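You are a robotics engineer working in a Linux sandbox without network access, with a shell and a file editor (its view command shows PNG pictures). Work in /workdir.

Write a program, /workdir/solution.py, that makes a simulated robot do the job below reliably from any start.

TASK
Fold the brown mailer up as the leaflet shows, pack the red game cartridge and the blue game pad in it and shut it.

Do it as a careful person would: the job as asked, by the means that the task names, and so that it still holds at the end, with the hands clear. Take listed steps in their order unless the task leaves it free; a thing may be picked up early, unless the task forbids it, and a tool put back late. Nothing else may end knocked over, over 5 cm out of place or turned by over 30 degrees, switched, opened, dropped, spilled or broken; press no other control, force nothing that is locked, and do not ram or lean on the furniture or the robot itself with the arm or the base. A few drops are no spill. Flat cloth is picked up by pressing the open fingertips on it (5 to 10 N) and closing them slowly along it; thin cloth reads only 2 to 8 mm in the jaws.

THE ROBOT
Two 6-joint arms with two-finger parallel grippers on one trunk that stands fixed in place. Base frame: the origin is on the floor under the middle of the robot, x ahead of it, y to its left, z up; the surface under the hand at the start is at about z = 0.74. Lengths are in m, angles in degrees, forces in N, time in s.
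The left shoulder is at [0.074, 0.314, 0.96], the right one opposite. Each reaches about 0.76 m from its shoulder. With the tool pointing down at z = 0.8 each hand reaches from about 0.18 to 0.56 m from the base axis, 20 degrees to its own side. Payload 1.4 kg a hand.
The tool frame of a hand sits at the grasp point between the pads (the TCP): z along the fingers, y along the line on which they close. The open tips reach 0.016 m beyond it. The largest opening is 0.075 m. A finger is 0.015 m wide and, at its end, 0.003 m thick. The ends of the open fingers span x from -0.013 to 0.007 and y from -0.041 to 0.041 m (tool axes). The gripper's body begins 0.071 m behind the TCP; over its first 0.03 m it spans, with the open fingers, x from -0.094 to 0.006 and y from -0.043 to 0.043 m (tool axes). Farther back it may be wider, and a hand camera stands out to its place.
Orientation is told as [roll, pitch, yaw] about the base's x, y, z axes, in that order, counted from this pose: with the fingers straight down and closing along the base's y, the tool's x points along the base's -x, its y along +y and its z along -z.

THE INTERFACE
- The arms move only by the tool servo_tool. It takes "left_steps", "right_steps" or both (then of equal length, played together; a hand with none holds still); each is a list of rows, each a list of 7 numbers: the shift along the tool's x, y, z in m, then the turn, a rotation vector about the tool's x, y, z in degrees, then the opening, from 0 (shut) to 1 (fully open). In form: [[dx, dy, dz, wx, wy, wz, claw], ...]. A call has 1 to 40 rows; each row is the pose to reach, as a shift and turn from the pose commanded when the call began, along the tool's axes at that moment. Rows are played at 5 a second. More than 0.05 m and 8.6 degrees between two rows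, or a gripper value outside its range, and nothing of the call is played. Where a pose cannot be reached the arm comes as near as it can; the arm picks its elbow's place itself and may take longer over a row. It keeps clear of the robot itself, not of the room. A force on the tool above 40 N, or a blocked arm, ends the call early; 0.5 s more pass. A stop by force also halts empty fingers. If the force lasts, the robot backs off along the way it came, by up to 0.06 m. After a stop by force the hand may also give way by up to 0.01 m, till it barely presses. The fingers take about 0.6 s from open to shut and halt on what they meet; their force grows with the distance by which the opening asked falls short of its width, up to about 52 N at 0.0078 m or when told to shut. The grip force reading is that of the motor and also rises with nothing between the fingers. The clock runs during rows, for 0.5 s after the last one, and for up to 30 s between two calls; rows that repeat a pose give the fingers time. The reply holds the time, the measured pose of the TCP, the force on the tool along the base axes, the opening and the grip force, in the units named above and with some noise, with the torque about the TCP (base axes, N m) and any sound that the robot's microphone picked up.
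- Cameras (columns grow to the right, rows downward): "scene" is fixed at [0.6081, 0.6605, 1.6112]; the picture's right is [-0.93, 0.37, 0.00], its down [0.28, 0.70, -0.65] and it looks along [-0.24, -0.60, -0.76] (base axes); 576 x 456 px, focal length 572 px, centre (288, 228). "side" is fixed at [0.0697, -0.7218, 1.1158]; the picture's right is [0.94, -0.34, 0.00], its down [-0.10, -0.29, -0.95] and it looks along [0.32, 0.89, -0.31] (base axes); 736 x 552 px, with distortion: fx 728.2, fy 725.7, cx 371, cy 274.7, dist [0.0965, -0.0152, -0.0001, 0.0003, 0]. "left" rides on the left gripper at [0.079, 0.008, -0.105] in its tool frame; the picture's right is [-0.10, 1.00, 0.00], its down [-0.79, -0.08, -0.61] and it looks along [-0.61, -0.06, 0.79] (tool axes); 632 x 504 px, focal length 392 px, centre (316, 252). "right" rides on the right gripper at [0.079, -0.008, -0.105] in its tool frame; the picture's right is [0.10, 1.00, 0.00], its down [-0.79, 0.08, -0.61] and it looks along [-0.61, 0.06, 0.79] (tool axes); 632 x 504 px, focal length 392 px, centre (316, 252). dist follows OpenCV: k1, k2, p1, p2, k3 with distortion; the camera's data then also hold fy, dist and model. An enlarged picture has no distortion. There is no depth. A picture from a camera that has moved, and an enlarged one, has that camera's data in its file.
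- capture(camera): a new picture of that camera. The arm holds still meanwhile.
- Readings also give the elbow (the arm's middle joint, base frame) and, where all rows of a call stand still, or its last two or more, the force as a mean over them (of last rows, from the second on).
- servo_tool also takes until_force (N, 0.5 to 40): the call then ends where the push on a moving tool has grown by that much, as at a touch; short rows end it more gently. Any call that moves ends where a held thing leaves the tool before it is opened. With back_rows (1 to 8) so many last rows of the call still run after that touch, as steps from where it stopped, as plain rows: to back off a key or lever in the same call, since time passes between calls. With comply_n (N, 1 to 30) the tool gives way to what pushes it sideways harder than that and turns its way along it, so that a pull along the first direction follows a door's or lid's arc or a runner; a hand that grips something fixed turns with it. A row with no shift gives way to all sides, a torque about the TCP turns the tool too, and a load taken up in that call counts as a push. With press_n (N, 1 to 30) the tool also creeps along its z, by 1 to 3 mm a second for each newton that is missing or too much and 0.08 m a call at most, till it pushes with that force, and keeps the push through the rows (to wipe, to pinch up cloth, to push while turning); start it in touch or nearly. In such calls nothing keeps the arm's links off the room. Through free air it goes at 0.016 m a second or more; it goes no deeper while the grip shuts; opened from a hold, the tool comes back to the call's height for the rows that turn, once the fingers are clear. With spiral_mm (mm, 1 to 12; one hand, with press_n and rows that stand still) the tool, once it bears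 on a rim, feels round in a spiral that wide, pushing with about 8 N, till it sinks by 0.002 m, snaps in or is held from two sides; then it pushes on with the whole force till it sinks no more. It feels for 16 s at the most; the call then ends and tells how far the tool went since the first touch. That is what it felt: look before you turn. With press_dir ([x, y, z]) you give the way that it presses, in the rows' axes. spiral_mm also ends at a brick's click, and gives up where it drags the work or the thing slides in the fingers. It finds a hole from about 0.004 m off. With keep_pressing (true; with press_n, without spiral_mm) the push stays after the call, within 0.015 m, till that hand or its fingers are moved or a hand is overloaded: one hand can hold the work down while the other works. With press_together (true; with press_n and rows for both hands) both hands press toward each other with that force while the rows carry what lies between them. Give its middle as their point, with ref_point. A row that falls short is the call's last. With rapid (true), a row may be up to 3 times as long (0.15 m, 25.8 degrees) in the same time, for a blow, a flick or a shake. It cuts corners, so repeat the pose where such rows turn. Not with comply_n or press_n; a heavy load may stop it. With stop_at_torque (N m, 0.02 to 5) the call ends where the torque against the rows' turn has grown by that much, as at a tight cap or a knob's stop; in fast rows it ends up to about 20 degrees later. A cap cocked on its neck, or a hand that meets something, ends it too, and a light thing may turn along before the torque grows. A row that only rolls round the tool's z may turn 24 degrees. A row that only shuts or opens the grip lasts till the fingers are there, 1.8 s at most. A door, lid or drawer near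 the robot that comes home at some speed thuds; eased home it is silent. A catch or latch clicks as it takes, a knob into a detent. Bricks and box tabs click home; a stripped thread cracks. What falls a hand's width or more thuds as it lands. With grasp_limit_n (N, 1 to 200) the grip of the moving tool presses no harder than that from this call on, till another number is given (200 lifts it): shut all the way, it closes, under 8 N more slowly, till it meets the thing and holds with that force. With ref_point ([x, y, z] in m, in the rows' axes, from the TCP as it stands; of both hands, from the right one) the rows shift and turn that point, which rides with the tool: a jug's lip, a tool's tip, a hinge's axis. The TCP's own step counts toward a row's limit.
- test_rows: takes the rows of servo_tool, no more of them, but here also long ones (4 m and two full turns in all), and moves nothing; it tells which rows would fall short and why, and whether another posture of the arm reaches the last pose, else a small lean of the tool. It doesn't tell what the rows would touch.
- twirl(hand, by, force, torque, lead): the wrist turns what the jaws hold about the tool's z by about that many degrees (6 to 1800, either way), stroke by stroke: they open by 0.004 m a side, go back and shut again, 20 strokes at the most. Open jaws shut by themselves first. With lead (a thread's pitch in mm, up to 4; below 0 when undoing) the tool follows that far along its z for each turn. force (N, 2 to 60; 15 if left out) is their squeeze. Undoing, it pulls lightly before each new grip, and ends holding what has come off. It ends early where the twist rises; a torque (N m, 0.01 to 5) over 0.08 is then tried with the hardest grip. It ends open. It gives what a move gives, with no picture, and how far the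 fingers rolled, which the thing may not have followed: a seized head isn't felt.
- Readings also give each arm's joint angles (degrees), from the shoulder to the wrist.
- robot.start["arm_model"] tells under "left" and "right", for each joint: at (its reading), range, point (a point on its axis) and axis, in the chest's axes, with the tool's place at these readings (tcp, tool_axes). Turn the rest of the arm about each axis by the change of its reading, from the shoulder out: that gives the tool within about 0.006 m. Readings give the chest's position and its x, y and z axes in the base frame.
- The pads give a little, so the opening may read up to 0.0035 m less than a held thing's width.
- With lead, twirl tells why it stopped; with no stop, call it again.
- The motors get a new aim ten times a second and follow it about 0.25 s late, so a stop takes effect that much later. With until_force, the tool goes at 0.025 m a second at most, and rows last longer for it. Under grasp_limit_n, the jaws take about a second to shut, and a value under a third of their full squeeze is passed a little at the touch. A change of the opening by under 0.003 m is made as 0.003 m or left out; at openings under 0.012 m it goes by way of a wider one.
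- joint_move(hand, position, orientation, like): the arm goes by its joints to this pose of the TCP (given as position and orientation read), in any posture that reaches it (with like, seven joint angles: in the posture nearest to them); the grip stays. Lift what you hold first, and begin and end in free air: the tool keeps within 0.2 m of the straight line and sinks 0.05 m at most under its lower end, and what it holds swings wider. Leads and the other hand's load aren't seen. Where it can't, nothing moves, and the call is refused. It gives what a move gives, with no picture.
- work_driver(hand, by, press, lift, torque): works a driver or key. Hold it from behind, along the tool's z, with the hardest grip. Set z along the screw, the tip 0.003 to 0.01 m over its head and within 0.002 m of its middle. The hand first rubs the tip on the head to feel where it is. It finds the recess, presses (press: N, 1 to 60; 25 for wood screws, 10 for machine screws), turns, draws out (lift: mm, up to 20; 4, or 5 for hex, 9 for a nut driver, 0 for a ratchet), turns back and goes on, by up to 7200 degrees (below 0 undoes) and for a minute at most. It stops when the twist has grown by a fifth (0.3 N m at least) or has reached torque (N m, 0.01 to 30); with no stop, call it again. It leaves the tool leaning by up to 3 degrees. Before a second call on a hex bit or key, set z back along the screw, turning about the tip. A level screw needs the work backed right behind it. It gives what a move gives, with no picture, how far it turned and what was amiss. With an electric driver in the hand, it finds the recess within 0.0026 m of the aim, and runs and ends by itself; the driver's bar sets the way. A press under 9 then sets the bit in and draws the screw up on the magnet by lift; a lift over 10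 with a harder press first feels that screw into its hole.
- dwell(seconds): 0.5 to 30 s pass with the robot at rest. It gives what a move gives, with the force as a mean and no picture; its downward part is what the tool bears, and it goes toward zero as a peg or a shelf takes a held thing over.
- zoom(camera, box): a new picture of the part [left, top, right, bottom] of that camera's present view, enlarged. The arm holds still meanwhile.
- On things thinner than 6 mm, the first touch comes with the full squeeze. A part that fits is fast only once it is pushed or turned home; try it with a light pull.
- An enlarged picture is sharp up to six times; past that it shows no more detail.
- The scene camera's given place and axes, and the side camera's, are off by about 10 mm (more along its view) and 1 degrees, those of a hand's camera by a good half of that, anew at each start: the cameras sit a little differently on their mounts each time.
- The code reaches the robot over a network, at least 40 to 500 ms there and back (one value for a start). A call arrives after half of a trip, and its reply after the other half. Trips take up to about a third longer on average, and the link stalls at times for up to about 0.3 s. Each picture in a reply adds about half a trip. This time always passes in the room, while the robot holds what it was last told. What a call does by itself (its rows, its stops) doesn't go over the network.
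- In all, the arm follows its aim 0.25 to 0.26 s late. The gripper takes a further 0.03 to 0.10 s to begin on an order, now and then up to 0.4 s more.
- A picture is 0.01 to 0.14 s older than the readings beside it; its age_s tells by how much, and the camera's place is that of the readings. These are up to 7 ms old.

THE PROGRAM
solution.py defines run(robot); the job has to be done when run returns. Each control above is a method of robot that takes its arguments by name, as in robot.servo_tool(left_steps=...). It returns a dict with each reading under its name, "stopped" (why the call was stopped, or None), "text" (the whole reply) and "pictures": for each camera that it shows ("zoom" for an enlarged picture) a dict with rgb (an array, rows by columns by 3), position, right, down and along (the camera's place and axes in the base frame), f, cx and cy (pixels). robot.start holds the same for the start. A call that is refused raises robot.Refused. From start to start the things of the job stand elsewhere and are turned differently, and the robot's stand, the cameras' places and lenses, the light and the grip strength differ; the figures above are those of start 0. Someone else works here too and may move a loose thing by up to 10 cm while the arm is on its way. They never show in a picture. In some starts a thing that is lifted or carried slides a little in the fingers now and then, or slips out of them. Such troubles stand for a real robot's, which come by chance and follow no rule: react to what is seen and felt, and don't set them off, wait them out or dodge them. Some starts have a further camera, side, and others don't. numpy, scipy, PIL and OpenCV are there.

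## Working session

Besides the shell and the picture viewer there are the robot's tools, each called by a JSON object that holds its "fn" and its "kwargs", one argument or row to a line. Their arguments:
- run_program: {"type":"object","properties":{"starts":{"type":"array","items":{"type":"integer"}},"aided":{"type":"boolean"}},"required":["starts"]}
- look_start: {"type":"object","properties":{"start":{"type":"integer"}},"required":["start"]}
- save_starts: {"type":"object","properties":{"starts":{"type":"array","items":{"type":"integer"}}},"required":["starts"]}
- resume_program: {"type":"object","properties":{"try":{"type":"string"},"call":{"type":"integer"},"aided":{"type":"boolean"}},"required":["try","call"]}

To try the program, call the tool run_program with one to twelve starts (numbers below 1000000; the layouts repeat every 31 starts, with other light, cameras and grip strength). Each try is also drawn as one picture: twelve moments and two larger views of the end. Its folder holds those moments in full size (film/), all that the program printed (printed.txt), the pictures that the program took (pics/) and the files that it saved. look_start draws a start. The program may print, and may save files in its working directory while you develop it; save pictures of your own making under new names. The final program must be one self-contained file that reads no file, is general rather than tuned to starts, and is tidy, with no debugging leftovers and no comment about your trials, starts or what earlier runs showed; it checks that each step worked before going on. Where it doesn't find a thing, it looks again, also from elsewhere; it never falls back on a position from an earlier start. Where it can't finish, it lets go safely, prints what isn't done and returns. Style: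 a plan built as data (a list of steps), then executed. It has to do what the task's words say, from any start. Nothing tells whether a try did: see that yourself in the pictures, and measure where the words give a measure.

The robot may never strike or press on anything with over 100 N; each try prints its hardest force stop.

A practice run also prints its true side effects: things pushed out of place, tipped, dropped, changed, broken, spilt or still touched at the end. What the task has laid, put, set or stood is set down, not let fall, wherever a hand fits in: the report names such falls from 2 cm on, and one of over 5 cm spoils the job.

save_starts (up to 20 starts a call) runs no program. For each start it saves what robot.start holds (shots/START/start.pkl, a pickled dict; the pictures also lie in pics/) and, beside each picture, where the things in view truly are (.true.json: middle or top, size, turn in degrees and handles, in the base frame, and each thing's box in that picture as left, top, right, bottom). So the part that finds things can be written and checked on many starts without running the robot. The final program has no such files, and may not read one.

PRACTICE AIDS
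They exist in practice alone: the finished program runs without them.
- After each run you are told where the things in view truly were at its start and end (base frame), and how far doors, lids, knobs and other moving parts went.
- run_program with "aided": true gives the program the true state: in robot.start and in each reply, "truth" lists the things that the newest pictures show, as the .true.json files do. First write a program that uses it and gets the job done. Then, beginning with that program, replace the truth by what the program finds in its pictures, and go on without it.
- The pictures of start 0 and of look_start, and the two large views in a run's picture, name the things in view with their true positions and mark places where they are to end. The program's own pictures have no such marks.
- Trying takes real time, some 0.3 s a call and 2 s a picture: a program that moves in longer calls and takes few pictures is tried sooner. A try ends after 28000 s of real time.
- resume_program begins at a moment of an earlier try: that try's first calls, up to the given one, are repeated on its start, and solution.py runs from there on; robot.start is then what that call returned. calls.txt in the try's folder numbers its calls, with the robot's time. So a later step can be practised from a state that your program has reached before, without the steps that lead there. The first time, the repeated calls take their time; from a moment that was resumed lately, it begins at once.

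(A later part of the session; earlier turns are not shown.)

```bash
cd /workdir && cat dev/y5.py && wc -c src/* && ls runs | tail -5
```

```text
from xq import *
def run(robot):
    j=dev_job(robot); j.teach=False; j.patience=3; play(j,4); hands=j.hands
    for slope,P,pitch,D in ((81,10,0,5),(89,10,0,5),(73,10,0,5),(65,10,0,5),(81,14,0,5),(96,10,0,5),(81,10,4,5),(81,10,-4,5),(81,10,0,5)):
        for _ in range(4):
            try:
                j.leeway=3
                if not j.hold: ON_BASE(j)
                hand,(holder,held,weight,_)=OTHER[j.hold.hand],j.hold
                crease,opening,edge=j.crease('front',-35*np.sign(cos(j.heading()))),30,57
                camera=j.near_side(crease); tip=(0,camera*opening/2,TIP)
                at=lambda x,z: beside(crease,x,z,slope,camera,pitch,opening)
                force=lambda x,z: crease[:3,:3]@(x,0,z)
                brace=lambda a:[Stop(held,None,force(a,-weight))]
                j.approach(hand,at(edge+13,10),opening,(0,0,6))
                print('VAR',slope,P,pitch)
                hands.move({hand:[at(edge+11,3),Stop(at(edge+5,-1),None,force(0,-2)),Stop(at(edge,-1),None,force(-2,-D)),Stop(at(edge,-1),None,force(-P,-D))],holder:brace(6)},pace=7,rest=0)
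                def N(t):
                    p,f=hands.bearing(hand); p=inverse(crease)@p
                    print(f'  {t} tip',place(p,tip),'slope %.0f pitch %.0f'%(atan2(-p[2,2],-p[0,2]),np.degrees(np.arcsin(p[1,2]))),'F',f@crease[:3,:3],'front',j.robot.ang.get('front'),'front' in j.robot.fresh)
                N('seat')
                for a,t in ((1,0.45),(5,2.2),(9,4),(12,5.2)):
                    hands.go(hand,Stop(at(*polar(edge,a,1)),None,force(*polar(-P-0.3*a,a,-t))),pace=9,rest=0); N(a)
                    if place(inverse(crease)@hands.bearing(hand)[0],tip)[0]<40: break
                hands.move({hand:[at(edge+3,8),at(edge+15,16)],holder:brace(0)},pace=14,rest=0)
                break
            except Shifted: pass
            except Trouble as e: print('TROUBLE',e); j.withdraw(); j.look(j.worker); break
    j.withdraw()
  3716 src/a_geom.py
  5511 src/b_model.py
 14198 src/c_see.py
 10830 src/d_belief.py
 11644 src/e_hands.py
 15072 src/f_job.py
 24411 src/g_fold.py
  7309 src/h_pack.py
  5038 src/i_shut.py
  6010 src/j_plan.py
   505 src/z_run.py
104244 total
057_start76
057_start77
057_start80
057_start81
057_start82
```

```bash
cd /workdir && cat src/g_fold.py
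```

```text
from f_job import *

# ---------------------------------------------------------------- folding

Hold = namedtuple("Hold", "hand pose force pinch")
OUTWARD = {"left": -1, "right": 1}
SIDE_CREASES = ("outer wall", "wall top", "inner wall")
# The middles of small panels far out on the blank, by which it is dragged.
TABS = [(side * x, y, CARD) for side in (1, -1) for x, y in ((102, -78), (112, 0), (102, 78), (94, 155))]


def rest_angle(peak):
    """Where a crease comes back to after it was held at a peak angle for some seconds."""
    return 0.63 * (peak - 11.5)


def down(pose, force, grip=None):
    return Stop(pose, grip, (0, 0, -force))


class Folder(Job):
    def __init__(self, robot):
        super().__init__(robot)
        self.home, self.leeway, self.clicks_before = None, 2.0, {}

    # ------------------------------------------------------------ holding the mailer

    def arrive(self, hand, pose, opening):
        """Travel exactly to a pose near the mailer, and see from there that it has not moved."""
        self.worker, was, hold = hand, self.belief.mailer(), self.hold
        if not self.hold:
            self.stand_by(OTHER[hand])
        self.travel(hand, pose, opening)
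        self.hands.settle(hand, pose, 1.5)
        self.belief.jostle(1.5, 0.5, 0.5)
        quality = self.glance(hand)
        if quality is not None and quality <= FITS:
            self.look(hand)
        if self.hold is not hold or norm((self.belief.mailer() @ inverse(was) @ pose - pose)[:3, 3]) > self.leeway:
            raise Shifted
        if quality is not None and quality <= FITS:
            self.travel(hand, pose, opening)
            self.hands.settle(hand, pose, 1.5)

    def approach(self, hand, pose, opening, away=None):
        """Arrive short of a pose, and go on to it."""
        self.arrive(hand, pose @ shift(z=-40) if away is None else shift(*away) @ pose, opening)
        self.hands.go(hand, pose, pace=8)

    def roomiest(self, hand, choices, poses):
        """The choice whose poses keep the arm farthest from its limits."""
        return max(choices, key=lambda choice: min(self.hands.room(hand, pose) for pose in poses(choice)))

    def press(self, hand, spot, yaw, lean, toward, opening, force):
        """Hold the mailer down with the fingertips at a spot of its own frame."""
        pose = upright(spot, yaw, lean, toward)
        lowest = place(pose, [(x, y * (opening / 2 + 3), TIP) for x in (-6, 6) for y in (-1, 1)])[:, 2].min()
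        pose = self.belief.mailer() @ shift(z=spot[2] - lowest) @ pose
        self.approach(hand, shift(z=4) @ pose, opening, (0, 0, 16))
        self.hands.go(hand, down(pose, force), pace=20, rest=0)
        self.hold = Hold(hand, pose, force, False)

    def press_flat(self, panel, x, y, yaw, lean, toward, opening, force):
        """The same on the blank as it lies across, by the hand that is far from a panel; x counts away from the robot."""
        hand = OTHER[self.hand_at(panel)]
        if cos(self.heading()) < 0:
            x, yaw, toward = -x, 180 - yaw, 180 - toward
        askew = wrap(2 * self.heading()) / 2
        self.press(hand, (x, y, CARD), yaw - askew, lean, toward - askew, opening, force)

    def pinch(self, hand, pose, thickness=CARD):
        """Shut the fingers on card."""
        self.hands.go(hand, Stop(pose, 0), pace=5, rest=3)
        self.hold = Hold(hand, pose, 0, True)
        if not thickness / 2.5 < self.hands.opening(hand) < thickness + 4:
            raise Trouble(f"the {hand} hand missed the card")

    def wall_grip(self, wall, along, radius, angle, camera, pitch, slope=66):
        return beside(self.crease(wall, along), *polar(radius, angle), max(angle, slope), camera, pitch)

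    def hold_wall(self, hand, wall, along, radius, pitch, upright_at=89):
        """Hold the front or the back wall upright by its end, and the mailer down with it."""
        side = OUTWARD[hand]
        grip = lambda angle: self.wall_grip(wall, along * side, radius, angle, side, pitch)
        angle = self.belief.angle(wall)
        self.approach(hand, grip(angle), 24)
        self.hands.settle(hand, grip(angle), 1.5)
        self.pinch(hand, grip(angle))
        self.hands.go(hand, down(grip(upright_at), 8), pace=8)
        self.hold = Hold(hand, grip(upright_at), 8, True)
        self.belief.expect(wall, upright_at, 1)
        self.note(hand, "holds")  # dev

    def hold_side(self, side):
        """Hold the mailer by a side wall that is finished."""
        crease = self.crease(side + " outer wall", -4)
        grip = beside(crease, -3.4, 36, 90, self.near_side(crease), 46)
        self.approach(side, grip, 30)
        self.hands.settle(side, grip, 1.5)
        self.pinch(side, grip, 9.5)
        self.hands.go(side, down(grip, 8), pace=8)
        self.hold = Hold(side, grip, 8, True)
        self.note(side, "holds")  # dev

    def sweep(self, hand, crease, path, start, end, push, most, step, tip=(0, 0, TIP), inward=0.0):
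        """Lead a fingertip round a crease, pushing as hard as the panel has resisted so far."""
        angle = start
        for _ in range(int((end - start) / step) + 5):
            goal = min(angle + step, end)
            self.hands.go(hand, *[Stop(path(a), None, crease[:3, :3] @ np.insert(polar(-inward * (a < 65), a, -push), 1, 0))
                                  for a in np.linspace(angle, goal, 4)[1:]], pace=9, rest=0)
            pose, force = self.hands.bearing(hand)
            x, _, z = place(inverse(crease) @ pose, tip)
            angle = goal + wrap(atan2(z, x) - goal)
            force = force @ crease[:3, :3]
            push = np.clip(force[2] * cos(angle) - force[0] * sin(angle) + 0.3 * (goal - angle > 3), 0, most)
            self.note(hand, f"sweep {goal:.0f}", crease, tip)  # dev
            if angle > end - 2.5:
                break
        return angle

    # ------------------------------------------------------------ the blank lies across

    def hand_at(self, panel):
        """The hand on whose side a panel lies."""
        return "left" if PANELS[panel][1][1] * cos(self.heading()) > 0 else "right"

    def fold_flat(self, name, along, reach, peak, seconds):
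        """Pry a panel off the table by its edge with the pad of one finger, then push it over from below."""
        hand, hands, (holder, held, weight, _) = OTHER[self.hold.hand], self.hands, self.hold
        crease, opening, edge = self.crease(name, along * np.sign(cos(self.heading()))), 30, reach - 1
        camera = self.near_side(crease)
        tip = (0, camera * opening / 2, TIP)
        at = lambda x, z, slope: beside(crease, x, z, slope, camera, 0, opening)
        force = lambda x, z: crease[:3, :3] @ (x, 0, z)
        over = lambda a: at(*polar(reach - np.interp(a, (0, 30, 60), (2, 8, 13)), a), np.interp(a, (65, 125), (72, 50)))
        seat = lambda slope: [at(edge + 11, 3, slope), Stop(at(edge + 5, -1, slope), None, force(0, -2)),
                              Stop(at(edge, -1, slope), None, force(-2, -5))]
        brace = lambda against: [Stop(held, None, force(against, -weight))]
        self.approach(hand, at(edge + 13, 10, 81), opening, (0, 0, 6))
        hands.move({hand: [*seat(81), Stop(at(edge, -1, 81), None, force(-10, -5))], holder: brace(6)}, pace=7, rest=0)
        self.note(hand, "seat", crease, tip)  # dev
        hands.go(hand, *[Stop(at(*polar(edge, a, 1), 81), None, force(*polar(-min(10 + 0.4 * a, 14), a, -min(0.45 * a, 6))))
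                         for a in (1, 8, 16, 26, 36)], pace=9, rest=0)
        self.note(hand, "lift", crease, tip)  # dev
        hands.move({hand: [at(*polar(edge + 2, 36), 81), at(edge + 18, 30, 81), at(edge + 18, 12, 72), *seat(72)[:2],
                           Stop(over(1), None, force(-4, 0))], holder: brace(3)}, pace=10, rest=0)
        self.note(hand, "again", crease, tip)  # dev
        reached = self.sweep(hand, crease, over, 1, peak, 4, 20, 22, tip, 3)
        self.hands.wait(seconds)
        clear = rest_angle(reached) - 15
        hands.move({hand: [*map(over, np.linspace(reached, clear, 6)), shift(z=35) @ over(clear)], holder: brace(0)}, pace=14, rest=0)
        self.let_go()
        self.belief.expect(name, rest_angle(reached), 8)
        self.belief.jostle(2, 1)

    def bend_front(self):
        """Bend the front wall so far over that it stays upright."""
        hand, peak, camera = self.hand_at("back"), 154, self.near_side(self.crease("front"))
        along = -22 * np.sign(cos(self.heading()))
        pitch = self.roomiest(hand, range(10, 41, 5), lambda p: [self.wall_grip("front", along, 36, a, camera, p) for a in (75, peak)])
        grip = lambda angle: self.wall_grip("front", along, 36, angle, camera, pitch, 75)
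        angle = self.belief.angle("front")
        self.approach(hand, grip(angle), 32)
        self.hands.settle(hand, grip(angle), 1.5)
        self.pinch(hand, grip(max(angle, 75)))
        self.hands.go(hand, *[down(grip(a), np.interp(a, (90, 132, 154), (3, 5, 12))) for a in np.linspace(85, peak, 11)], pace=6)
        self.hands.wait(7)
        self.note(hand, "held", self.crease("front", along))  # dev
        self.hands.go(hand, *map(grip, np.linspace(peak, 92, 6)))
        self.hold = self.hold._replace(pose=grip(92))
        self.let_go()
        self.belief.expect("front", rest_angle(peak), 4)
        for side in HANDS:
            self.belief.expect(side + " front ear", -15, 10)
        self.belief.jostle(5, 3)

    def raise_back(self):
        """Lift the lid by its flap, and the back wall with it."""
        hand, crease = self.hand_at("back"), self.crease("back")
        at = lambda x, z, slope=34: beside(crease, x, z, slope, self.near_side(crease))
        over = lambda a: at(*polar(np.interp(a, (2, 14), (182, 179)), a), np.interp(a, (5, 90), (34, 50)))
        self.approach(hand, at(198, 11), 0, crease[:3, :3] @ (17, 0, 13))
        self.hands.go(hand, at(182, 6), *[Stop(over(a), None, (0, 0, 1.2)) for a in (4, 7, 11, 16, 22)], pace=8, rest=0)
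        self.sweep(hand, crease, over, 22, 101, 1.2, 3, 28)
        self.hands.wait(6)
        self.hands.go(hand, *map(over, np.linspace(101, 45, 6)), over(45) @ shift(z=-50), pace=20, rest=0)
        self.let_go()
        self.belief.expect("back", 46, 6)
        self.belief.expect("lid", 1, 2)
        self.belief.jostle(2, 1)

    # ------------------------------------------------------------ moving the mailer

    def across(self):
        """Where the flat blank is worked on: its length across the robot, turned the nearer way."""
        return np.array([max(360, self.edge + 70), 0, 180 * round(self.heading() / 180)])

    def lay_across(self):
        self.home = self.across()
        self.bring_home(True)

    def turn_to_robot(self):
        self.home = np.array([np.clip(self.edge + 65, 390, 455), 8, -90])
        self.bring_home(True)

    def bring_home(self, exactly):
        """Move the mailer to where it is worked on, unless it lies about there."""
        distance, angle = (12, 4) if exactly else (30, 10)
        for slack in (1, 1, 1, 1.3, 1.6, 2, 2):
            start = self.belief.x[:3].copy()
            goal = start if self.home is None else np.r_[self.home[:2], start[2] + wrap(self.home[2] - start[2])]
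            if norm(goal[:2] - start[:2]) < slack * distance and abs(goal[2] - start[2]) < slack * angle:
                return
            self.let_go()
            (self.drag if self.belief.angle("front") < 45 else self.lead_by_front)(start, goal)
            self.look(self.worker)
        raise Trouble("the mailer cannot be brought into place")

    def ride_on(self, hand, tab, way):
        """Poses of the fingers on a tab of the flat blank as it goes its way, or None if they cannot reach."""
        for yaw, lean, toward in ((0, 28, 110), (0, 28, 135), (-60, 25, 90), (0, 40, 135), (0, 40, 160), (0, 52, 150), (0, 60, 165)):
            path = [upright(place(lying(*pose), tab), yaw * SIDE[hand], lean, toward * SIDE[hand]) for pose in way]
            if all(self.hands.room(hand, off @ pose) > 4 for pose in path[::3] for off in (shift(-20, 0, -12), shift(z=25))):
                return path
        return None

    def drag_paths(self, start, goal):
        """For both hands, poses that slide the flat blank toward a goal; it turns as far as the arms reach."""
        for turn in (1, 0.6, 0.3, 0):
            way = np.linspace(start, start + (goal - start) * (1, 1, turn), 10)
            apart = lambda tabs: min(place(spin(2, yaw), np.subtract(*tabs))[1] for yaw in way[:, 2])
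            rides = {(hand, tab): self.ride_on(hand, tab, way) for hand in HANDS for tab in TABS}
            pairs = [tabs for tabs in permutations(TABS, 2) if apart(tabs) > 130 and all(map(rides.get, zip(HANDS, tabs)))]
            if pairs:
                return {hand: rides[hand, tab] for hand, tab in zip(HANDS, max(pairs, key=apart))}, way[-1]
        raise Trouble("the mailer is out of reach")

    def drag(self, start, goal):
        """Slide the flat blank with the shut fingertips of both hands."""
        hands, (paths, goal) = self.hands, self.drag_paths(start, goal)
        tip = lambda pose: place(pose, (0, 0, TIP)) * (1, 1, 0)
        pull = {hand: 1.5 * unit(tip(path[-1]) - tip(path[0])) - (0, 0, 5) for hand, path in paths.items()}
        self.travel("right", shift(z=25) @ paths["right"][0], 0)
        self.hold = Hold("right", shift(z=25) @ paths["right"][0], 0, False)
        self.arrive("left", shift(z=25) @ paths["left"][0], 0)
        self.hold = None
        hands.move({hand: [shift(z=4) @ path[0], down(path[0], 5)] for hand, path in paths.items()}, pace=7)
        touch = {hand: tip(hands.bearing(hand)[0]) - tip(path[0]) for hand, path in paths.items()}
        lag = lambda hand: tip(paths[hand][-1]) + touch[hand] - tip(hands.bearing(hand)[0])
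        hands.move({hand: [Stop(pose, None, pull[hand]) for pose in path[1:]] for hand, path in paths.items()}, pace=10)
        lead = dict.fromkeys(HANDS, 0)
        for _ in range(3):
            self.note("left", f"drag {[lag(h)[:2] for h in HANDS]} {[hands.bearing(h)[1] for h in HANDS]} goal {goal}")  # dev
            if max(norm(lag(hand)) for hand in HANDS) > 5:
                lead = {hand: np.clip(lead[hand] + lag(hand), -25, 25) for hand in HANDS}
                hands.move({hand: [Stop(shift(*lead[hand]) @ paths[hand][-1], None, pull[hand])] for hand in HANDS}, pace=8)
        self.belief.put(goal - (lag("left") + lag("right")) / 2, 14, 6)
        hands.move({hand: [hands.pose(hand), shift(z=40) @ hands.pose(hand)] for hand in HANDS})
        self.stand_by("right")

    def lead_by_front(self, start, goal):
        """Take the mailer by its front wall and slide it toward a goal, as far as an arm reaches."""
        way, best = np.linspace(start, goal, 10), []
        for hand, camera, pitch in product(HANDS, (1, -1), (20, 35, 5)):
            grip = self.wall_grip("front", 0, 36, self.belief.angle("front"), camera, pitch)
            poses = [grip @ shift(z=-40)] + [lying(*pose) @ inverse(lying(*start)) @ grip for pose in way]
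            rooms = np.minimum.accumulate([self.hands.room(hand, pose) for pose in poses])[1:]
            best.append(((rooms > 4).sum(), min(rooms[rooms > 4].min(initial=25), 25) - abs(pitch - 20), hand, grip))
        count, _, hand, grip = max(best, key=lambda choice: choice[:2])
        if count < 2:
            raise Trouble("the mailer is out of reach")
        way = way[:count]
        self.approach(hand, grip, 24)
        self.pinch(hand, grip)
        held = inverse(self.belief.mailer()) @ self.hands.pose(hand)
        self.hands.go(hand, *[lying(*pose) @ held for pose in way])
        self.hands.settle(hand, lying(*way[-1]) @ held, 2)
        mailer = self.hands.pose(hand) @ inverse(held)
        self.belief.put((*mailer[:2, 3], atan2(mailer[1, 0], mailer[0, 0])), 4, 2)
        self.hold = self.hold._replace(pose=self.hands.aim(hand))
        self.let_go()

    # ------------------------------------------------------------ the front faces the robot

    def bend_back(self, hand):
        """Take the back wall by its ear and bend it far over."""
        side, peak = OUTWARD[hand], 130
        grip = lambda angle, along=104: self.wall_grip("back", along * side, 35, angle, side, -32)
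        angle = self.belief.angle("back")
        angle = max(angle, (angle + 66) / 2 - 2)
        self.approach(hand, grip(angle), 32, (grip(angle, 146) - grip(angle))[:3, 3])
        self.hands.settle(hand, grip(angle), 1.5)
        self.pinch(hand, grip(max(angle, 66)))
        self.hands.go(hand, *[down(grip(a), 2) for a in np.linspace(max(angle, 66), peak, 9)], pace=10)
        self.note(hand, "bent")  # dev
        self.hands.wait(6)
        self.hands.go(hand, *map(grip, np.linspace(peak, 76, 6)))
        self.hold = self.hold._replace(pose=grip(76))
        self.let_go()
        self.belief.expect("back", rest_angle(peak), 4)
        self.belief.jostle(5, 3)

    def tab_pose(self, name, angle, radius, height, stance, **changed):
        """Shut fingers behind a tab on the side of an upright panel. Their stance is the bearing and the size
        of their lean and the bearing of the camera, all counted like the tab's angle."""
        parent, (x, _), _, _ = PANELS[name]
        panel, hinge = self.panels(**changed)[PANEL[parent]], PANELS[parent][1][1]
        out, up, inward = panel[:3, 0] * np.sign(x), panel[:3, 1] * np.sign(hinge), panel[:3, 2]
        toward = lambda a: cos(a) * out + sin(a) * inward
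        bearing, lean, camera = (np.interp(angle, (0, 140), ends) for ends in zip(*stance))
        return pointing(place(panel, (x, hinge + np.sign(hinge) * height, 0)) + radius * toward(angle),
                        cos(lean) * up + sin(lean) * toward(bearing), toward(camera))

    def fold_ear(self, side, wall):
        name, peak = f"{side} {wall} ear", 131
        stance = {"back": ((28, 54, 92), (72, 50, 140)), "front": ((5, 32, -10), (15, 36, 15))}[wall]
        over = lambda a, radius=31, height=36: self.tab_pose(name, a, radius, height, stance)
        behind = min(self.belief.angle(name), 40) - 19
        self.approach(side, over(behind, 40), 0, (over(behind + 5, 62, 50) - over(behind, 40))[:3, 3])
        crease = self.crease(name, np.sign(PANELS[wall][1][1]) * 85)
        self.note(side, "behind", crease)  # dev
        self.sweep(side, crease, over, behind, peak, 1.8, 3, 40)
        self.hands.wait(4)
        self.hands.go(side, *map(over, np.linspace(peak, 55, 5)), over(55, 40, 80), pace=16, rest=0)
        self.belief.expect(name, rest_angle(peak + 14), 8)
        self.note(side, "ear")  # dev

    def astride(self, side, z, opening, x=CARD / 2, slope=90, force=(0, 0), lean=0):
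        """The open fingers over a side wall that leans out so far, with the outer tip at (x, z) of its crease."""
        crease = self.crease(side + " outer wall", -14) @ spin(1, lean)
        pose = beside(crease, x, z, slope, self.near_side(crease), np.interp(z, (25, 60), (26, 38)), opening)
        return Stop(pose, opening, crease[:3, :3] @ (force[0], 0, force[1]))

    def raise_side(self, side):
        """Tip the mailer, slip a finger under one side and lift that side upright."""
        hands, (holder, held, weight, _) = self.hands, self.hold
        crease = self.crease(side + " outer wall", -14)
        far_edge = crease @ shift(-166.6, 0, -CARD / 2)
        tipped = lambda angle, force: down(far_edge @ spin(1, -angle) @ inverse(far_edge) @ held, force)
        at = lambda x, z, slope=35, pitch=0: beside(crease, x, z, slope, self.near_side(crease), pitch)
        over = lambda a: at(*polar(98, a, 3), np.interp(a, (20, 92), (35, 70)), np.interp(a, (20, 80), (0, 38)))
        self.arrive(side, at(150, 30), 0)
        hands.go(holder, *[tipped(a, 2) for a in (0, 5, 10)], pace=6)
        self.note(side, "tipped", crease)  # dev
        hands.go(side, at(130, 11), over(6), pace=8)
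        hands.move({holder: [tipped(10, 2), tipped(5, 2), tipped(0, 3), tipped(0, weight)],
                    side: [down(over(a), -1) for a in (12, 18, 24, 30)]}, pace=6, rest=0)
        self.note(side, "lifted", crease)  # dev
        self.belief.expect(side + " outer wall", 45, 20)
        self.sweep(side, crease, over, 30, 92, 1.1, 2, 32)

    def curl(self, side, start, lean):
        """The path on which one finger leads the inner wall over and down, while the other comes to the outer wall."""
        for angle, out in np.linspace((start, lean), (150, 0), 15):
            x, z = np.array((0, 58)) + polar(6.7, 90 + angle / 2) + polar(34, 90 + angle, 3)
            opening = max(np.interp(angle, (10, 60), (0, 1)) * (np.interp(angle, (110, 150), (12, CARD / 2)) - x), 0)
            force = np.array(polar(0, 90 + angle, -2.6)) * (np.interp(angle, (110, 150), (1, 0)), 1)
            yield self.astride(side, z, opening, x + opening, np.interp(angle, (0, 50), (70, 90)), force, out)

    def roll_side(self, side):
        """Roll a side over its ears, from wherever it stands, and end with the fingers astride it."""
        outer, top, inner = (self.belief.angle(f"{side} {name}") for name in SIDE_CREASES)
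        if top + inner < 30:
            self.raise_side(side)
            path = list(self.curl(side, 10, 0))
        else:
            path = [self.astride(side, 40, 27, 8)] if top + inner > 160 else list(self.curl(side, min(top + inner - 15, 85), 90 - outer))
            self.approach(side, path[0].pose, path[0].grip)
        self.hands.go(side, *path, pace=5, rest=0)
        self.note(side, "curled", self.crease(side + " outer wall", -14))  # dev
        for crease, angle in zip((*SIDE_CREASES, "front ear", "back ear"), (90, 75, 105, 90, 90)):
            self.belief.expect(f"{side} {crease}", angle, 3 if angle == 90 else 10)

    def locked(self, side):
        """Whether the tab of a side has been heard to click."""
        return self.hands.clicks > self.clicks_before.setdefault(side, self.hands.clicks)

    def squeeze_side(self, side):
        """Squeeze the double wall lightly near its foot and slide the fingers down it, which draws the tab into its slot."""
        hands = self.hands
        hands.go(side, self.astride(side, 20, 27))
        hands.settle(side, self.astride(side, 20, 27).pose, 1.5)
        for opening, limit in ((0, 7), (8.5, 200)) * 3:
            shut = lambda z, force: self.astride(side, z, 9.5, force=(0, -force))._replace(grip=opening)
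            hands.go(side, self.astride(side, 20, 14), pace=3)
            for z, force in ((20, 0), (16, 11), (16, 18)):
                if not self.locked(side):
                    hands.go(side, shut(z, force), pace=5, rest=4, limit=limit)
                    self.note(side, f"slide {limit} {force} z{hands.bearing(side)[0][2, 3] - TABLE - TIP:.0f} g{hands.reply[side + '_gripper_force']}")  # dev
            hands.go(side, shut(14, 0), limit=limit)
            if self.locked(side):
                break
        hands.go(side, self.astride(side, 14, 16, 3.5), self.astride(side, 14, 22, 6), pace=2, rest=0)
        hands.go(side, self.astride(side, 80, 22, 6), rest=0)
        self.note(side, "up")  # dev

    def press_top(self, side):
        """Push the top of a double wall down till its tab is home."""
        top = lambda z, force=0: self.astride(side, z, 0, -4.5, force=(0, -force))
        self.hands.go(side, top(80), top(66))
        self.hands.settle(side, top(66).pose, 1.5)
        self.hands.go(side, top(61, 4), top(61, 13), rest=4)
        self.note(side, "pressed")  # dev
        self.hands.go(side, top(61), top(90), pace=20)

    def fold_side(self, side):
        """Raise a side, roll it over the ears and lock its tab."""
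        if not self.locked(side):
            self.roll_side(side)
            self.squeeze_side(side)
        self.press_top(side)
        if self.locked(side):
            for crease in SIDE_CREASES:
                self.belief.expect(f"{side} {crease}", 90, 3)

    def check_side(self, side):
        """Make sure that a side stands and that its tab was heard to click."""
        outer, *rolled = (f"{side} {crease}" for crease in SIDE_CREASES)
        try:
            self.check({outer: (78, 102)})
        except Trouble:
            self.look(self.free_hand(), [outer, *rolled])
            raise
        if not self.locked(side):
            raise Trouble(f"the {side} tab did not click")
```

{"fn": "run_program", "kwargs": {
  "starts": [67,72,80,82],
  "aided": true
}}

```text
start 67: the program ran to its end; ended at 352 s after 210 calls; force stops 2, the hardest at 40 N; side effects: none; picture: runs/058_start67/film.png
truly, at the start (base frame, m): brown mailer middle [0.294, -0.028, 0.741], turned -103.0 degrees; red game cartridge middle [0.41, 0.248, 0.748], turned -61.0 degrees; brown mailer inside top [0.298, -0.029, 0.743], turned -103.0 degrees; blue game pad middle [0.48, -0.279, 0.748], turned -91.0 degrees; brown mailer right inner wall middle [0.255, -0.2, 0.741], turned to -0.0 degrees (shut 90.0, open 0.0); folded yellow t-shirt middle [0.486, 0.725, 0.771], turned -89.0 degrees; brown mailer left inner wall middle [0.334, 0.144, 0.741], turned to -0.0 degrees (shut 90.0, open 0.0); folded yellow t-shirt middle [0.478, 0.717, 0.75], turned -91.0 degrees; purple motor driver middle [0.448, -0.86, 0.751], turned -81.0 degrees; brown mailer right wall top middle [0.262, -0.169, 0.741], turned to -0.0 degrees (shut 90.0, open 0.0); brown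 mailer left wall top middle [0.327, 0.113, 0.741], turned to -0.0 degrees (shut 90.0, open 0.0); brown mailer right back ear middle [0.347, -0.144, 0.741], turned to 0.0 degrees (shut 90.0, open 0.0); brown mailer right lid wing middle [0.424, -0.153, 0.741], turned to 0.0 degrees (shut 90.0, open 0.0); brown mailer right outer wall middle [0.269, -0.138, 0.741], turned to -0.0 degrees (shut 90.0, open 0.0); brown mailer left front ear middle [0.242, 0.088, 0.741], turned to -0.0 degrees (shut 90.0, open 0.0)
truly, at the end (base frame, m): brown mailer middle [0.373, 0.004, 0.742], turned -169.0 degrees; red game cartridge middle [0.408, 0.359, 0.748], turned -88.0 degrees; brown mailer inside top [0.374, 0.0, 0.743], turned -169.0 degrees; blue game pad middle [0.482, -0.332, 0.748], turned -87.0 degrees; brown mailer tuck flap middle [0.416, -0.219, 0.742], turned to 0.1 degrees (shut 90.0, open 0.0); brown mailer right lid wing middle [0.311, -0.166, 0.742], turned to 0.1 degrees (shut 90.0, open 0.0); brown mailer lid middle [0.402, -0.148, 0.742], turned to -0.2 degrees (shut 90.0, open 0.0); brown mailer right back ear middle [0.288, -0.091, 0.742], turned to 0.6 degrees (shut 90.0, open 0.0); brown mailer back wall middle [0.388, -0.073, 0.742], turned to 0.1 degrees (shut 90.0, open 0.0); brown mailer left lid wing middle [0.494, -0.13, 0.742], turned to 0.3 degrees (shut 90.0, open 0.0); brown mailer front wall middle [0.358, 0.08, 0.742], turned to 0.0 degrees (shut 90.0, open 0.0); brown mailer right front ear middle [0.259, 0.059, 0.742], turned to 0.1 degrees (shut 90.0, open 0.0); brown mailer right outer wall middle [0.262, -0.018, 0.742], turned to 0.4 degrees (shut 90.0, open 0.0); brown mailer right wall top middle [0.231, -0.024, 0.742], turned to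 -0.2 degrees (shut 90.0, open 0.0); brown mailer left front ear middle [0.458, 0.098, 0.742], turned to 0.3 degrees (shut 90.0, open 0.0); brown mailer right inner wall middle [0.2, -0.03, 0.742], turned to -0.2 degrees (shut 90.0, open 0.0)
truly, parts that move: brown mailer right inner wall turns from 90 (shut) to 0 (open) degrees: -0 at the start, -0.2 to -0 on the way, -0.2 at the end; brown mailer left inner wall turns from 90 (shut) to 0 (open) degrees: -0 at the start, -0 to -0 on the way, -0 at the end; brown mailer right wall top turns from 90 (shut) to 0 (open) degrees: -0 at the start, -0.2 to -0 on the way, -0.2 at the end; brown mailer left wall top turns from 90 (shut) to 0 (open) degrees: -0 at the start, -0 to 0.4 on the way, 0.3 at the end; brown mailer right back ear turns from 90 (shut) to 0 (open) degrees: 0 at the start, 0 to 0.6 on the way, 0.6 at the end; brown mailer right lid wing turns from 90 (shut) to 0 (open) degrees: 0 at the start, -0.2 to 0.1 on the way, 0.1 at the end; brown mailer right outer wall turns from 90 (shut) to 0 (open) degrees: -0 at the start, -0 to 0.5 on the way, 0.4 at the end; brown mailer left front ear turns from 90 (shut) to 0 (open) degrees: -0 at the start, -0.1 to 0.3 on the way, 0.3 at the end
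ok 4

start 72: the program ran to its end; ended at 325 s after 178 calls; force stops 1, the hardest at 40 N; side effects: none; picture: runs/058_start72/film.png
truly, at the start (base frame, m): brown mailer middle [0.366, 0.061, 0.741], turned -113.0 degrees; red game cartridge middle [0.536, 0.424, 0.748], turned -152.0 degrees; brown mailer inside top [0.37, 0.059, 0.743], turned -113.0 degrees; blue game pad middle [0.47, -0.206, 0.748], turned -80.0 degrees; brown mailer left front ear middle [0.335, 0.184, 0.741], turned to -0.0 degrees (shut 90.0, open 0.0); brown mailer front wall middle [0.295, 0.091, 0.741], turned to 0.0 degrees (shut 90.0, open 0.0); brown mailer left outer wall middle [0.41, 0.165, 0.741], turned to -0.0 degrees (shut 90.0, open 0.0); brown mailer left wall top middle [0.423, 0.194, 0.741], turned to -0.0 degrees (shut 90.0, open 0.0); brown mailer left inner wall middle [0.435, 0.223, 0.741], turned to -0.0 degrees (shut 90.0, open 0.0); brown mailer right front ear middle [0.256, -0.002, 0.741], turned to -0.0 degrees (shut 90.0, open 0.0); brown mailer left back ear middle [0.476, 0.124, 0.741], turned to 0.0 degrees (shut 90.0, open 0.0); brown mailer back wall middle [0.438, 0.03, 0.741], turned to -0.0 degrees (shut 90.0, open 0.0); brown mailer right outer wall middle [0.322, -0.043, 0.741], turned to -0.0 degrees (shut 90.0, open 0.0); brown mailer right wall top middle [0.31, -0.072, 0.741], turned to -0.0 degrees (shut 90.0, open 0.0); brown mailer right back ear middle [0.397, -0.062, 0.741], turned to 0.0 degrees (shut 90.0, open 0.0); brown mailer right inner wall middle [0.297, -0.101, 0.741], turned to -0.0 degrees (shut 90.0, open 0.0)
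truly, at the end (base frame, m): brown mailer middle [0.364, -0.004, 0.742], turned -175.0 degrees; red game cartridge middle [0.536, 0.424, 0.748], turned -152.0 degrees; brown mailer inside top [0.364, -0.007, 0.743], turned -175.0 degrees; blue game pad middle [0.468, -0.329, 0.748], turned -89.0 degrees; brown mailer tuck flap middle [0.384, -0.23, 0.742], turned to 0.1 degrees (shut 90.0, open 0.0); brown mailer right lid wing middle [0.285, -0.166, 0.742], turned to 0.2 degrees (shut 90.0, open 0.0); brown mailer lid middle [0.378, -0.157, 0.742], turned to -0.2 degrees (shut 90.0, open 0.0); brown mailer right back ear middle [0.27, -0.089, 0.742], turned to 0.8 degrees (shut 90.0, open 0.0); brown mailer left lid wing middle [0.47, -0.149, 0.742], turned to 0.2 degrees (shut 90.0, open 0.0); brown mailer back wall middle [0.371, -0.081, 0.742], turned to 0.1 degrees (shut 90.0, open 0.0); brown mailer front wall middle [0.357, 0.074, 0.742], turned to -0.0 degrees (shut 90.0, open 0.0); brown mailer right front ear middle [0.256, 0.064, 0.742], turned to 0.1 degrees (shut 90.0, open 0.0); brown mailer left back ear middle [0.471, -0.071, 0.742], turned to 0.7 degrees (shut 90.0, open 0.0); brown mailer left front ear middle [0.458, 0.082, 0.742], turned to 0.0 degrees (shut 90.0, open 0.0); brown mailer right outer wall middle [0.252, -0.013, 0.742], turned to 0.7 degrees (shut 90.0, open 0.0); brown mailer right wall top middle [0.22, -0.016, 0.742], turned to -0.2 degrees (shut 90.0, open 0.0)
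truly, parts that move: brown mailer left front ear turns from 90 (shut) to 0 (open) degrees: -0 at the start, -0.1 to -0 on the way, 0 at the end; brown mailer front wall turns from 90 (shut) to 0 (open) degrees: 0 at the start, 0 to 13.3 on the way, -0 at the end; brown mailer left outer wall turns from 90 (shut) to 0 (open) degrees: -0 at the start, -0 to 0.8 on the way, 0.4 at the end; brown mailer left wall top turns from 90 (shut) to 0 (open) degrees: -0 at the start, -0 to 0.1 on the way, 0.1 at the end; brown mailer left inner wall turns from 90 (shut) to 0 (open) degrees: -0 at the start, -0 to -0 on the way, -0 at the end; brown mailer right front ear turns from 90 (shut) to 0 (open) degrees: -0 at the start, -0 to 0.1 on the way, 0.1 at the end; brown mailer left back ear turns from 90 (shut) to 0 (open) degrees: 0 at the start, 0 to 0.8 on the way, 0.7 at the end; brown mailer back wall turns from 90 (shut) to 0 (open) degrees: -0 at the start, -0 to 0.3 on the way, 0.1 at the end
ok 4

start 80: the program ran to its end; ended at 318 s after 175 calls; force stops 1, the hardest at 40 N; side effects: none; picture: runs/058_start80/film.png
truly, at the start (base frame, m): brown mailer middle [0.394, 0.001, 0.741], turned -91.0 degrees; red game cartridge middle [0.526, 0.338, 0.748], turned 53.0 degrees; brown mailer inside top [0.398, 0.001, 0.743], turned -91.0 degrees; blue game pad middle [0.473, -0.292, 0.748], turned 65.0 degrees; brown mailer left front ear middle [0.319, 0.103, 0.741], turned to -0.0 degrees (shut 90.0, open 0.0); brown mailer left wall top middle [0.396, 0.145, 0.741], turned to -0.0 degrees (shut 90.0, open 0.0); brown mailer left outer wall middle [0.395, 0.113, 0.741], turned to -0.0 degrees (shut 90.0, open 0.0); brown mailer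 left inner wall middle [0.396, 0.177, 0.741], turned to -0.0 degrees (shut 90.0, open 0.0); brown mailer front wall middle [0.317, 0.001, 0.741], turned to 0.0 degrees (shut 90.0, open 0.0); brown mailer left back ear middle [0.472, 0.101, 0.741], turned to 0.0 degrees (shut 90.0, open 0.0); brown mailer right front ear middle [0.317, -0.1, 0.741], turned to -0.0 degrees (shut 90.0, open 0.0); brown mailer back wall middle [0.472, 0.0, 0.741], turned to -0.0 degrees (shut 90.0, open 0.0); brown mailer right outer wall middle [0.393, -0.112, 0.741], turned to -0.0 degrees (shut 90.0, open 0.0); brown mailer right wall top middle [0.393, -0.144, 0.741], turned to -0.0 degrees (shut 90.0, open 0.0); brown mailer right inner wall middle [0.392, -0.176, 0.741], turned to -0.0 degrees (shut 90.0, open 0.0); brown mailer left lid wing middle [0.55, 0.092, 0.741], turned to 0.0 degrees (shut 90.0, open 0.0)
truly, at the end (base frame, m): brown mailer middle [0.366, 0.005, 0.742], turned -6.0 degrees; red game cartridge middle [0.526, 0.338, 0.748], turned 53.0 degrees; brown mailer inside top [0.367, 0.009, 0.743], turned -6.0 degrees; blue game pad middle [0.477, -0.341, 0.748], turned 90.0 degrees; brown mailer tuck flap middle [0.39, 0.231, 0.742], turned to 0.1 degrees (shut 90.0, open 0.0); brown mailer left lid wing middle [0.29, 0.168, 0.742], turned to -0.0 degrees (shut 90.0, open 0.0); brown mailer lid middle [0.382, 0.158, 0.742], turned to -0.2 degrees (shut 90.0, open 0.0); brown mailer left back ear middle [0.274, 0.091, 0.742], turned to 0.4 degrees (shut 90.0, open 0.0); brown mailer right lid wing middle [0.475, 0.149, 0.742], turned to 0.1 degrees (shut 90.0, open 0.0); brown mailer back wall middle [0.374, 0.083, 0.742], turned to 0.1 degrees (shut 90.0,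 open 0.0); brown mailer front wall middle [0.359, -0.072, 0.743], turned to 2.2 degrees (shut 90.0, open 0.0); brown mailer left front ear middle [0.258, -0.061, 0.743], turned to 0.2 degrees (shut 90.0, open 0.0); brown mailer right front ear middle [0.459, -0.082, 0.743], turned to 0.2 degrees (shut 90.0, open 0.0); brown mailer right back ear middle [0.475, 0.071, 0.742], turned to 0.7 degrees (shut 90.0, open 0.0); brown mailer left outer wall middle [0.255, 0.016, 0.742], turned to 0.1 degrees (shut 90.0, open 0.0); brown mailer left wall top middle [0.222, 0.02, 0.742], turned to -0.2 degrees (shut 90.0, open 0.0)
truly, parts that move: brown mailer left front ear turns from 90 (shut) to 0 (open) degrees: -0 at the start, -0 to 0.2 on the way, 0.2 at the end; brown mailer left wall top turns from 90 (shut) to 0 (open) degrees: -0 at the start, -0.3 to -0 on the way, -0.2 at the end; brown mailer left outer wall turns from 90 (shut) to 0 (open) degrees: -0 at the start, -0.1 to 0.2 on the way, 0.1 at the end; brown mailer left inner wall turns from 90 (shut) to 0 (open) degrees: -0 at the start, -0.2 to -0 on the way, -0.2 at the end; brown mailer front wall turns from 90 (shut) to 0 (open) degrees: 0 at the start, 0 to 13.2 on the way, 2.2 at the end; brown mailer left back ear turns from 90 (shut) to 0 (open) degrees: 0 at the start, 0 to 0.5 on the way, 0.4 at the end; brown mailer right front ear turns from 90 (shut) to 0 (open) degrees: -0 at the start, -0.1 to 0.2 on the way, 0.2 at the end; brown mailer back wall turns from 90 (shut) to 0 (open) degrees: -0 at the start, -0 to 0.3 on the way, 0.1 at the end
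ok 4

start 82: the program ran to its end; ended at 443 s after 225 calls; force stops 0; side effects: none; picture: runs/058_start82/film.png
truly, at the start (base frame, m): brown mailer middle [0.368, 0.044, 0.741], turned 68.0 degrees; red game cartridge middle [0.555, 0.196, 0.748], turned -163.0 degrees; brown mailer inside top [0.365, 0.046, 0.743], turned 68.0 degrees; blue game pad middle [0.42, -0.369, 0.748], turned -49.0 degrees; brown mailer right lid wing middle [0.26, 0.188, 0.741], turned to 0.0 degrees (shut 90.0, open 0.0); brown mailer right back ear middle [0.335, 0.167, 0.741], turned to 0.0 degrees (shut 90.0, open 0.0); brown mailer right inner wall middle [0.434, 0.208, 0.741], turned to -0.0 degrees (shut 90.0, open 0.0); brown mailer right wall top middle [0.423, 0.179, 0.741], turned to -0.0 degrees (shut 90.0, open 0.0); brown mailer left inner wall middle [0.302, -0.119, 0.741], turned to -0.0 degrees (shut 90.0, open 0.0); brown mailer right outer wall middle [0.41, 0.149, 0.741], turned to -0.0 degrees (shut 90.0, open 0.0); brown mailer tuck flap middle [0.158, 0.129, 0.741], turned to -0.0 degrees (shut 90.0, open 0.0); folded yellow t-shirt middle [0.536, 0.725, 0.771], turned -89.0 degrees; folded yellow t-shirt middle [0.528, 0.717, 0.75], turned -91.0 degrees; brown mailer left wall top middle [0.314, -0.09, 0.741], turned to -0.0 degrees (shut 90.0, open 0.0); brown mailer lid middle [0.225, 0.102, 0.741], turned to -0.0 degrees (shut 90.0, open 0.0)
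truly, at the end (base frame, m): brown mailer middle [0.377, 0.011, 0.742], turned 3.0 degrees; red game cartridge middle [0.518, 0.356, 0.748], turned -88.0 degrees; brown mailer inside top [0.376, 0.015, 0.743], turned 3.0 degrees; blue game pad middle [0.42, -0.369, 0.748], turned -49.0 degrees; brown mailer tuck flap middle [0.364, 0.238, 0.742], turned to 0.1 degrees (shut 90.0, open 0.0); brown mailer left lid wing middle [0.275, 0.16, 0.742], turned to 0.1 degrees (shut 90.0, open 0.0); brown mailer lid middle [0.368, 0.165, 0.742], turned to -0.0 degrees (shut 90.0, open 0.0); brown mailer right lid wing middle [0.461, 0.17, 0.742], turned to 0.2 degrees (shut 90.0, open 0.0); brown mailer left front ear middle [0.28, -0.071, 0.742], turned to 0.0 degrees (shut 90.0, open 0.0); brown mailer front wall middle [0.381, -0.067, 0.742], turned to -0.0 degrees (shut 90.0, open 0.0); brown mailer left back ear middle [0.271, 0.082, 0.742], turned to 0.1 degrees (shut 90.0, open 0.0); brown mailer back wall middle [0.372, 0.089, 0.742], turned to 0.0 degrees (shut 90.0, open 0.0); brown mailer right back ear middle [0.473, 0.093, 0.742], turned to 0.1 degrees (shut 90.0, open 0.0); brown mailer right front ear middle [0.482, -0.06, 0.742], turned to 0.1 degrees (shut 90.0, open 0.0); brown mailer left outer wall middle [0.264, 0.005, 0.742], turned to 0.0 degrees (shut 90.0, open 0.0); brown mailer left wall top middle [0.232, 0.003, 0.742], turned to -0.0 degrees (shut 90.0, open 0.0)
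truly, parts that move: brown mailer right lid wing turns from 90 (shut) to 0 (open) degrees: 0 at the start, 0 to 0.2 on the way, 0.2 at the end; brown mailer right back ear turns from 90 (shut) to 0 (open) degrees: 0 at the start, -0.1 to 0.1 on the way, 0.1 at the end; brown mailer right inner wall turns from 90 (shut) to 0 (open) degrees: -0 at the start, -0 to -0 on the way, 0 at the end; brown mailer right wall top turns from 90 (shut) to 0 (open) degrees: -0 at the start, -0 to -0 on the way, -0 at the end; brown mailer left inner wall turns from 90 (shut) to 0 (open) degrees: -0 at the start, -0 to -0 on the way, -0 at the end; brown mailer right outer wall turns from 90 (shut) to 0 (open) degrees: -0 at the start, -0 to 0.2 on the way, 0.2 at the end; brown mailer tuck flap turns from 90 (shut) to 0 (open) degrees: -0 at the start, -0 to 0.1 on the way, 0.1 at the end; brown mailer left wall top turns from 90 (shut) to 0 (open) degrees: -0 at the start, -0 to -0 on the way, -0 at the end
ok 4
```

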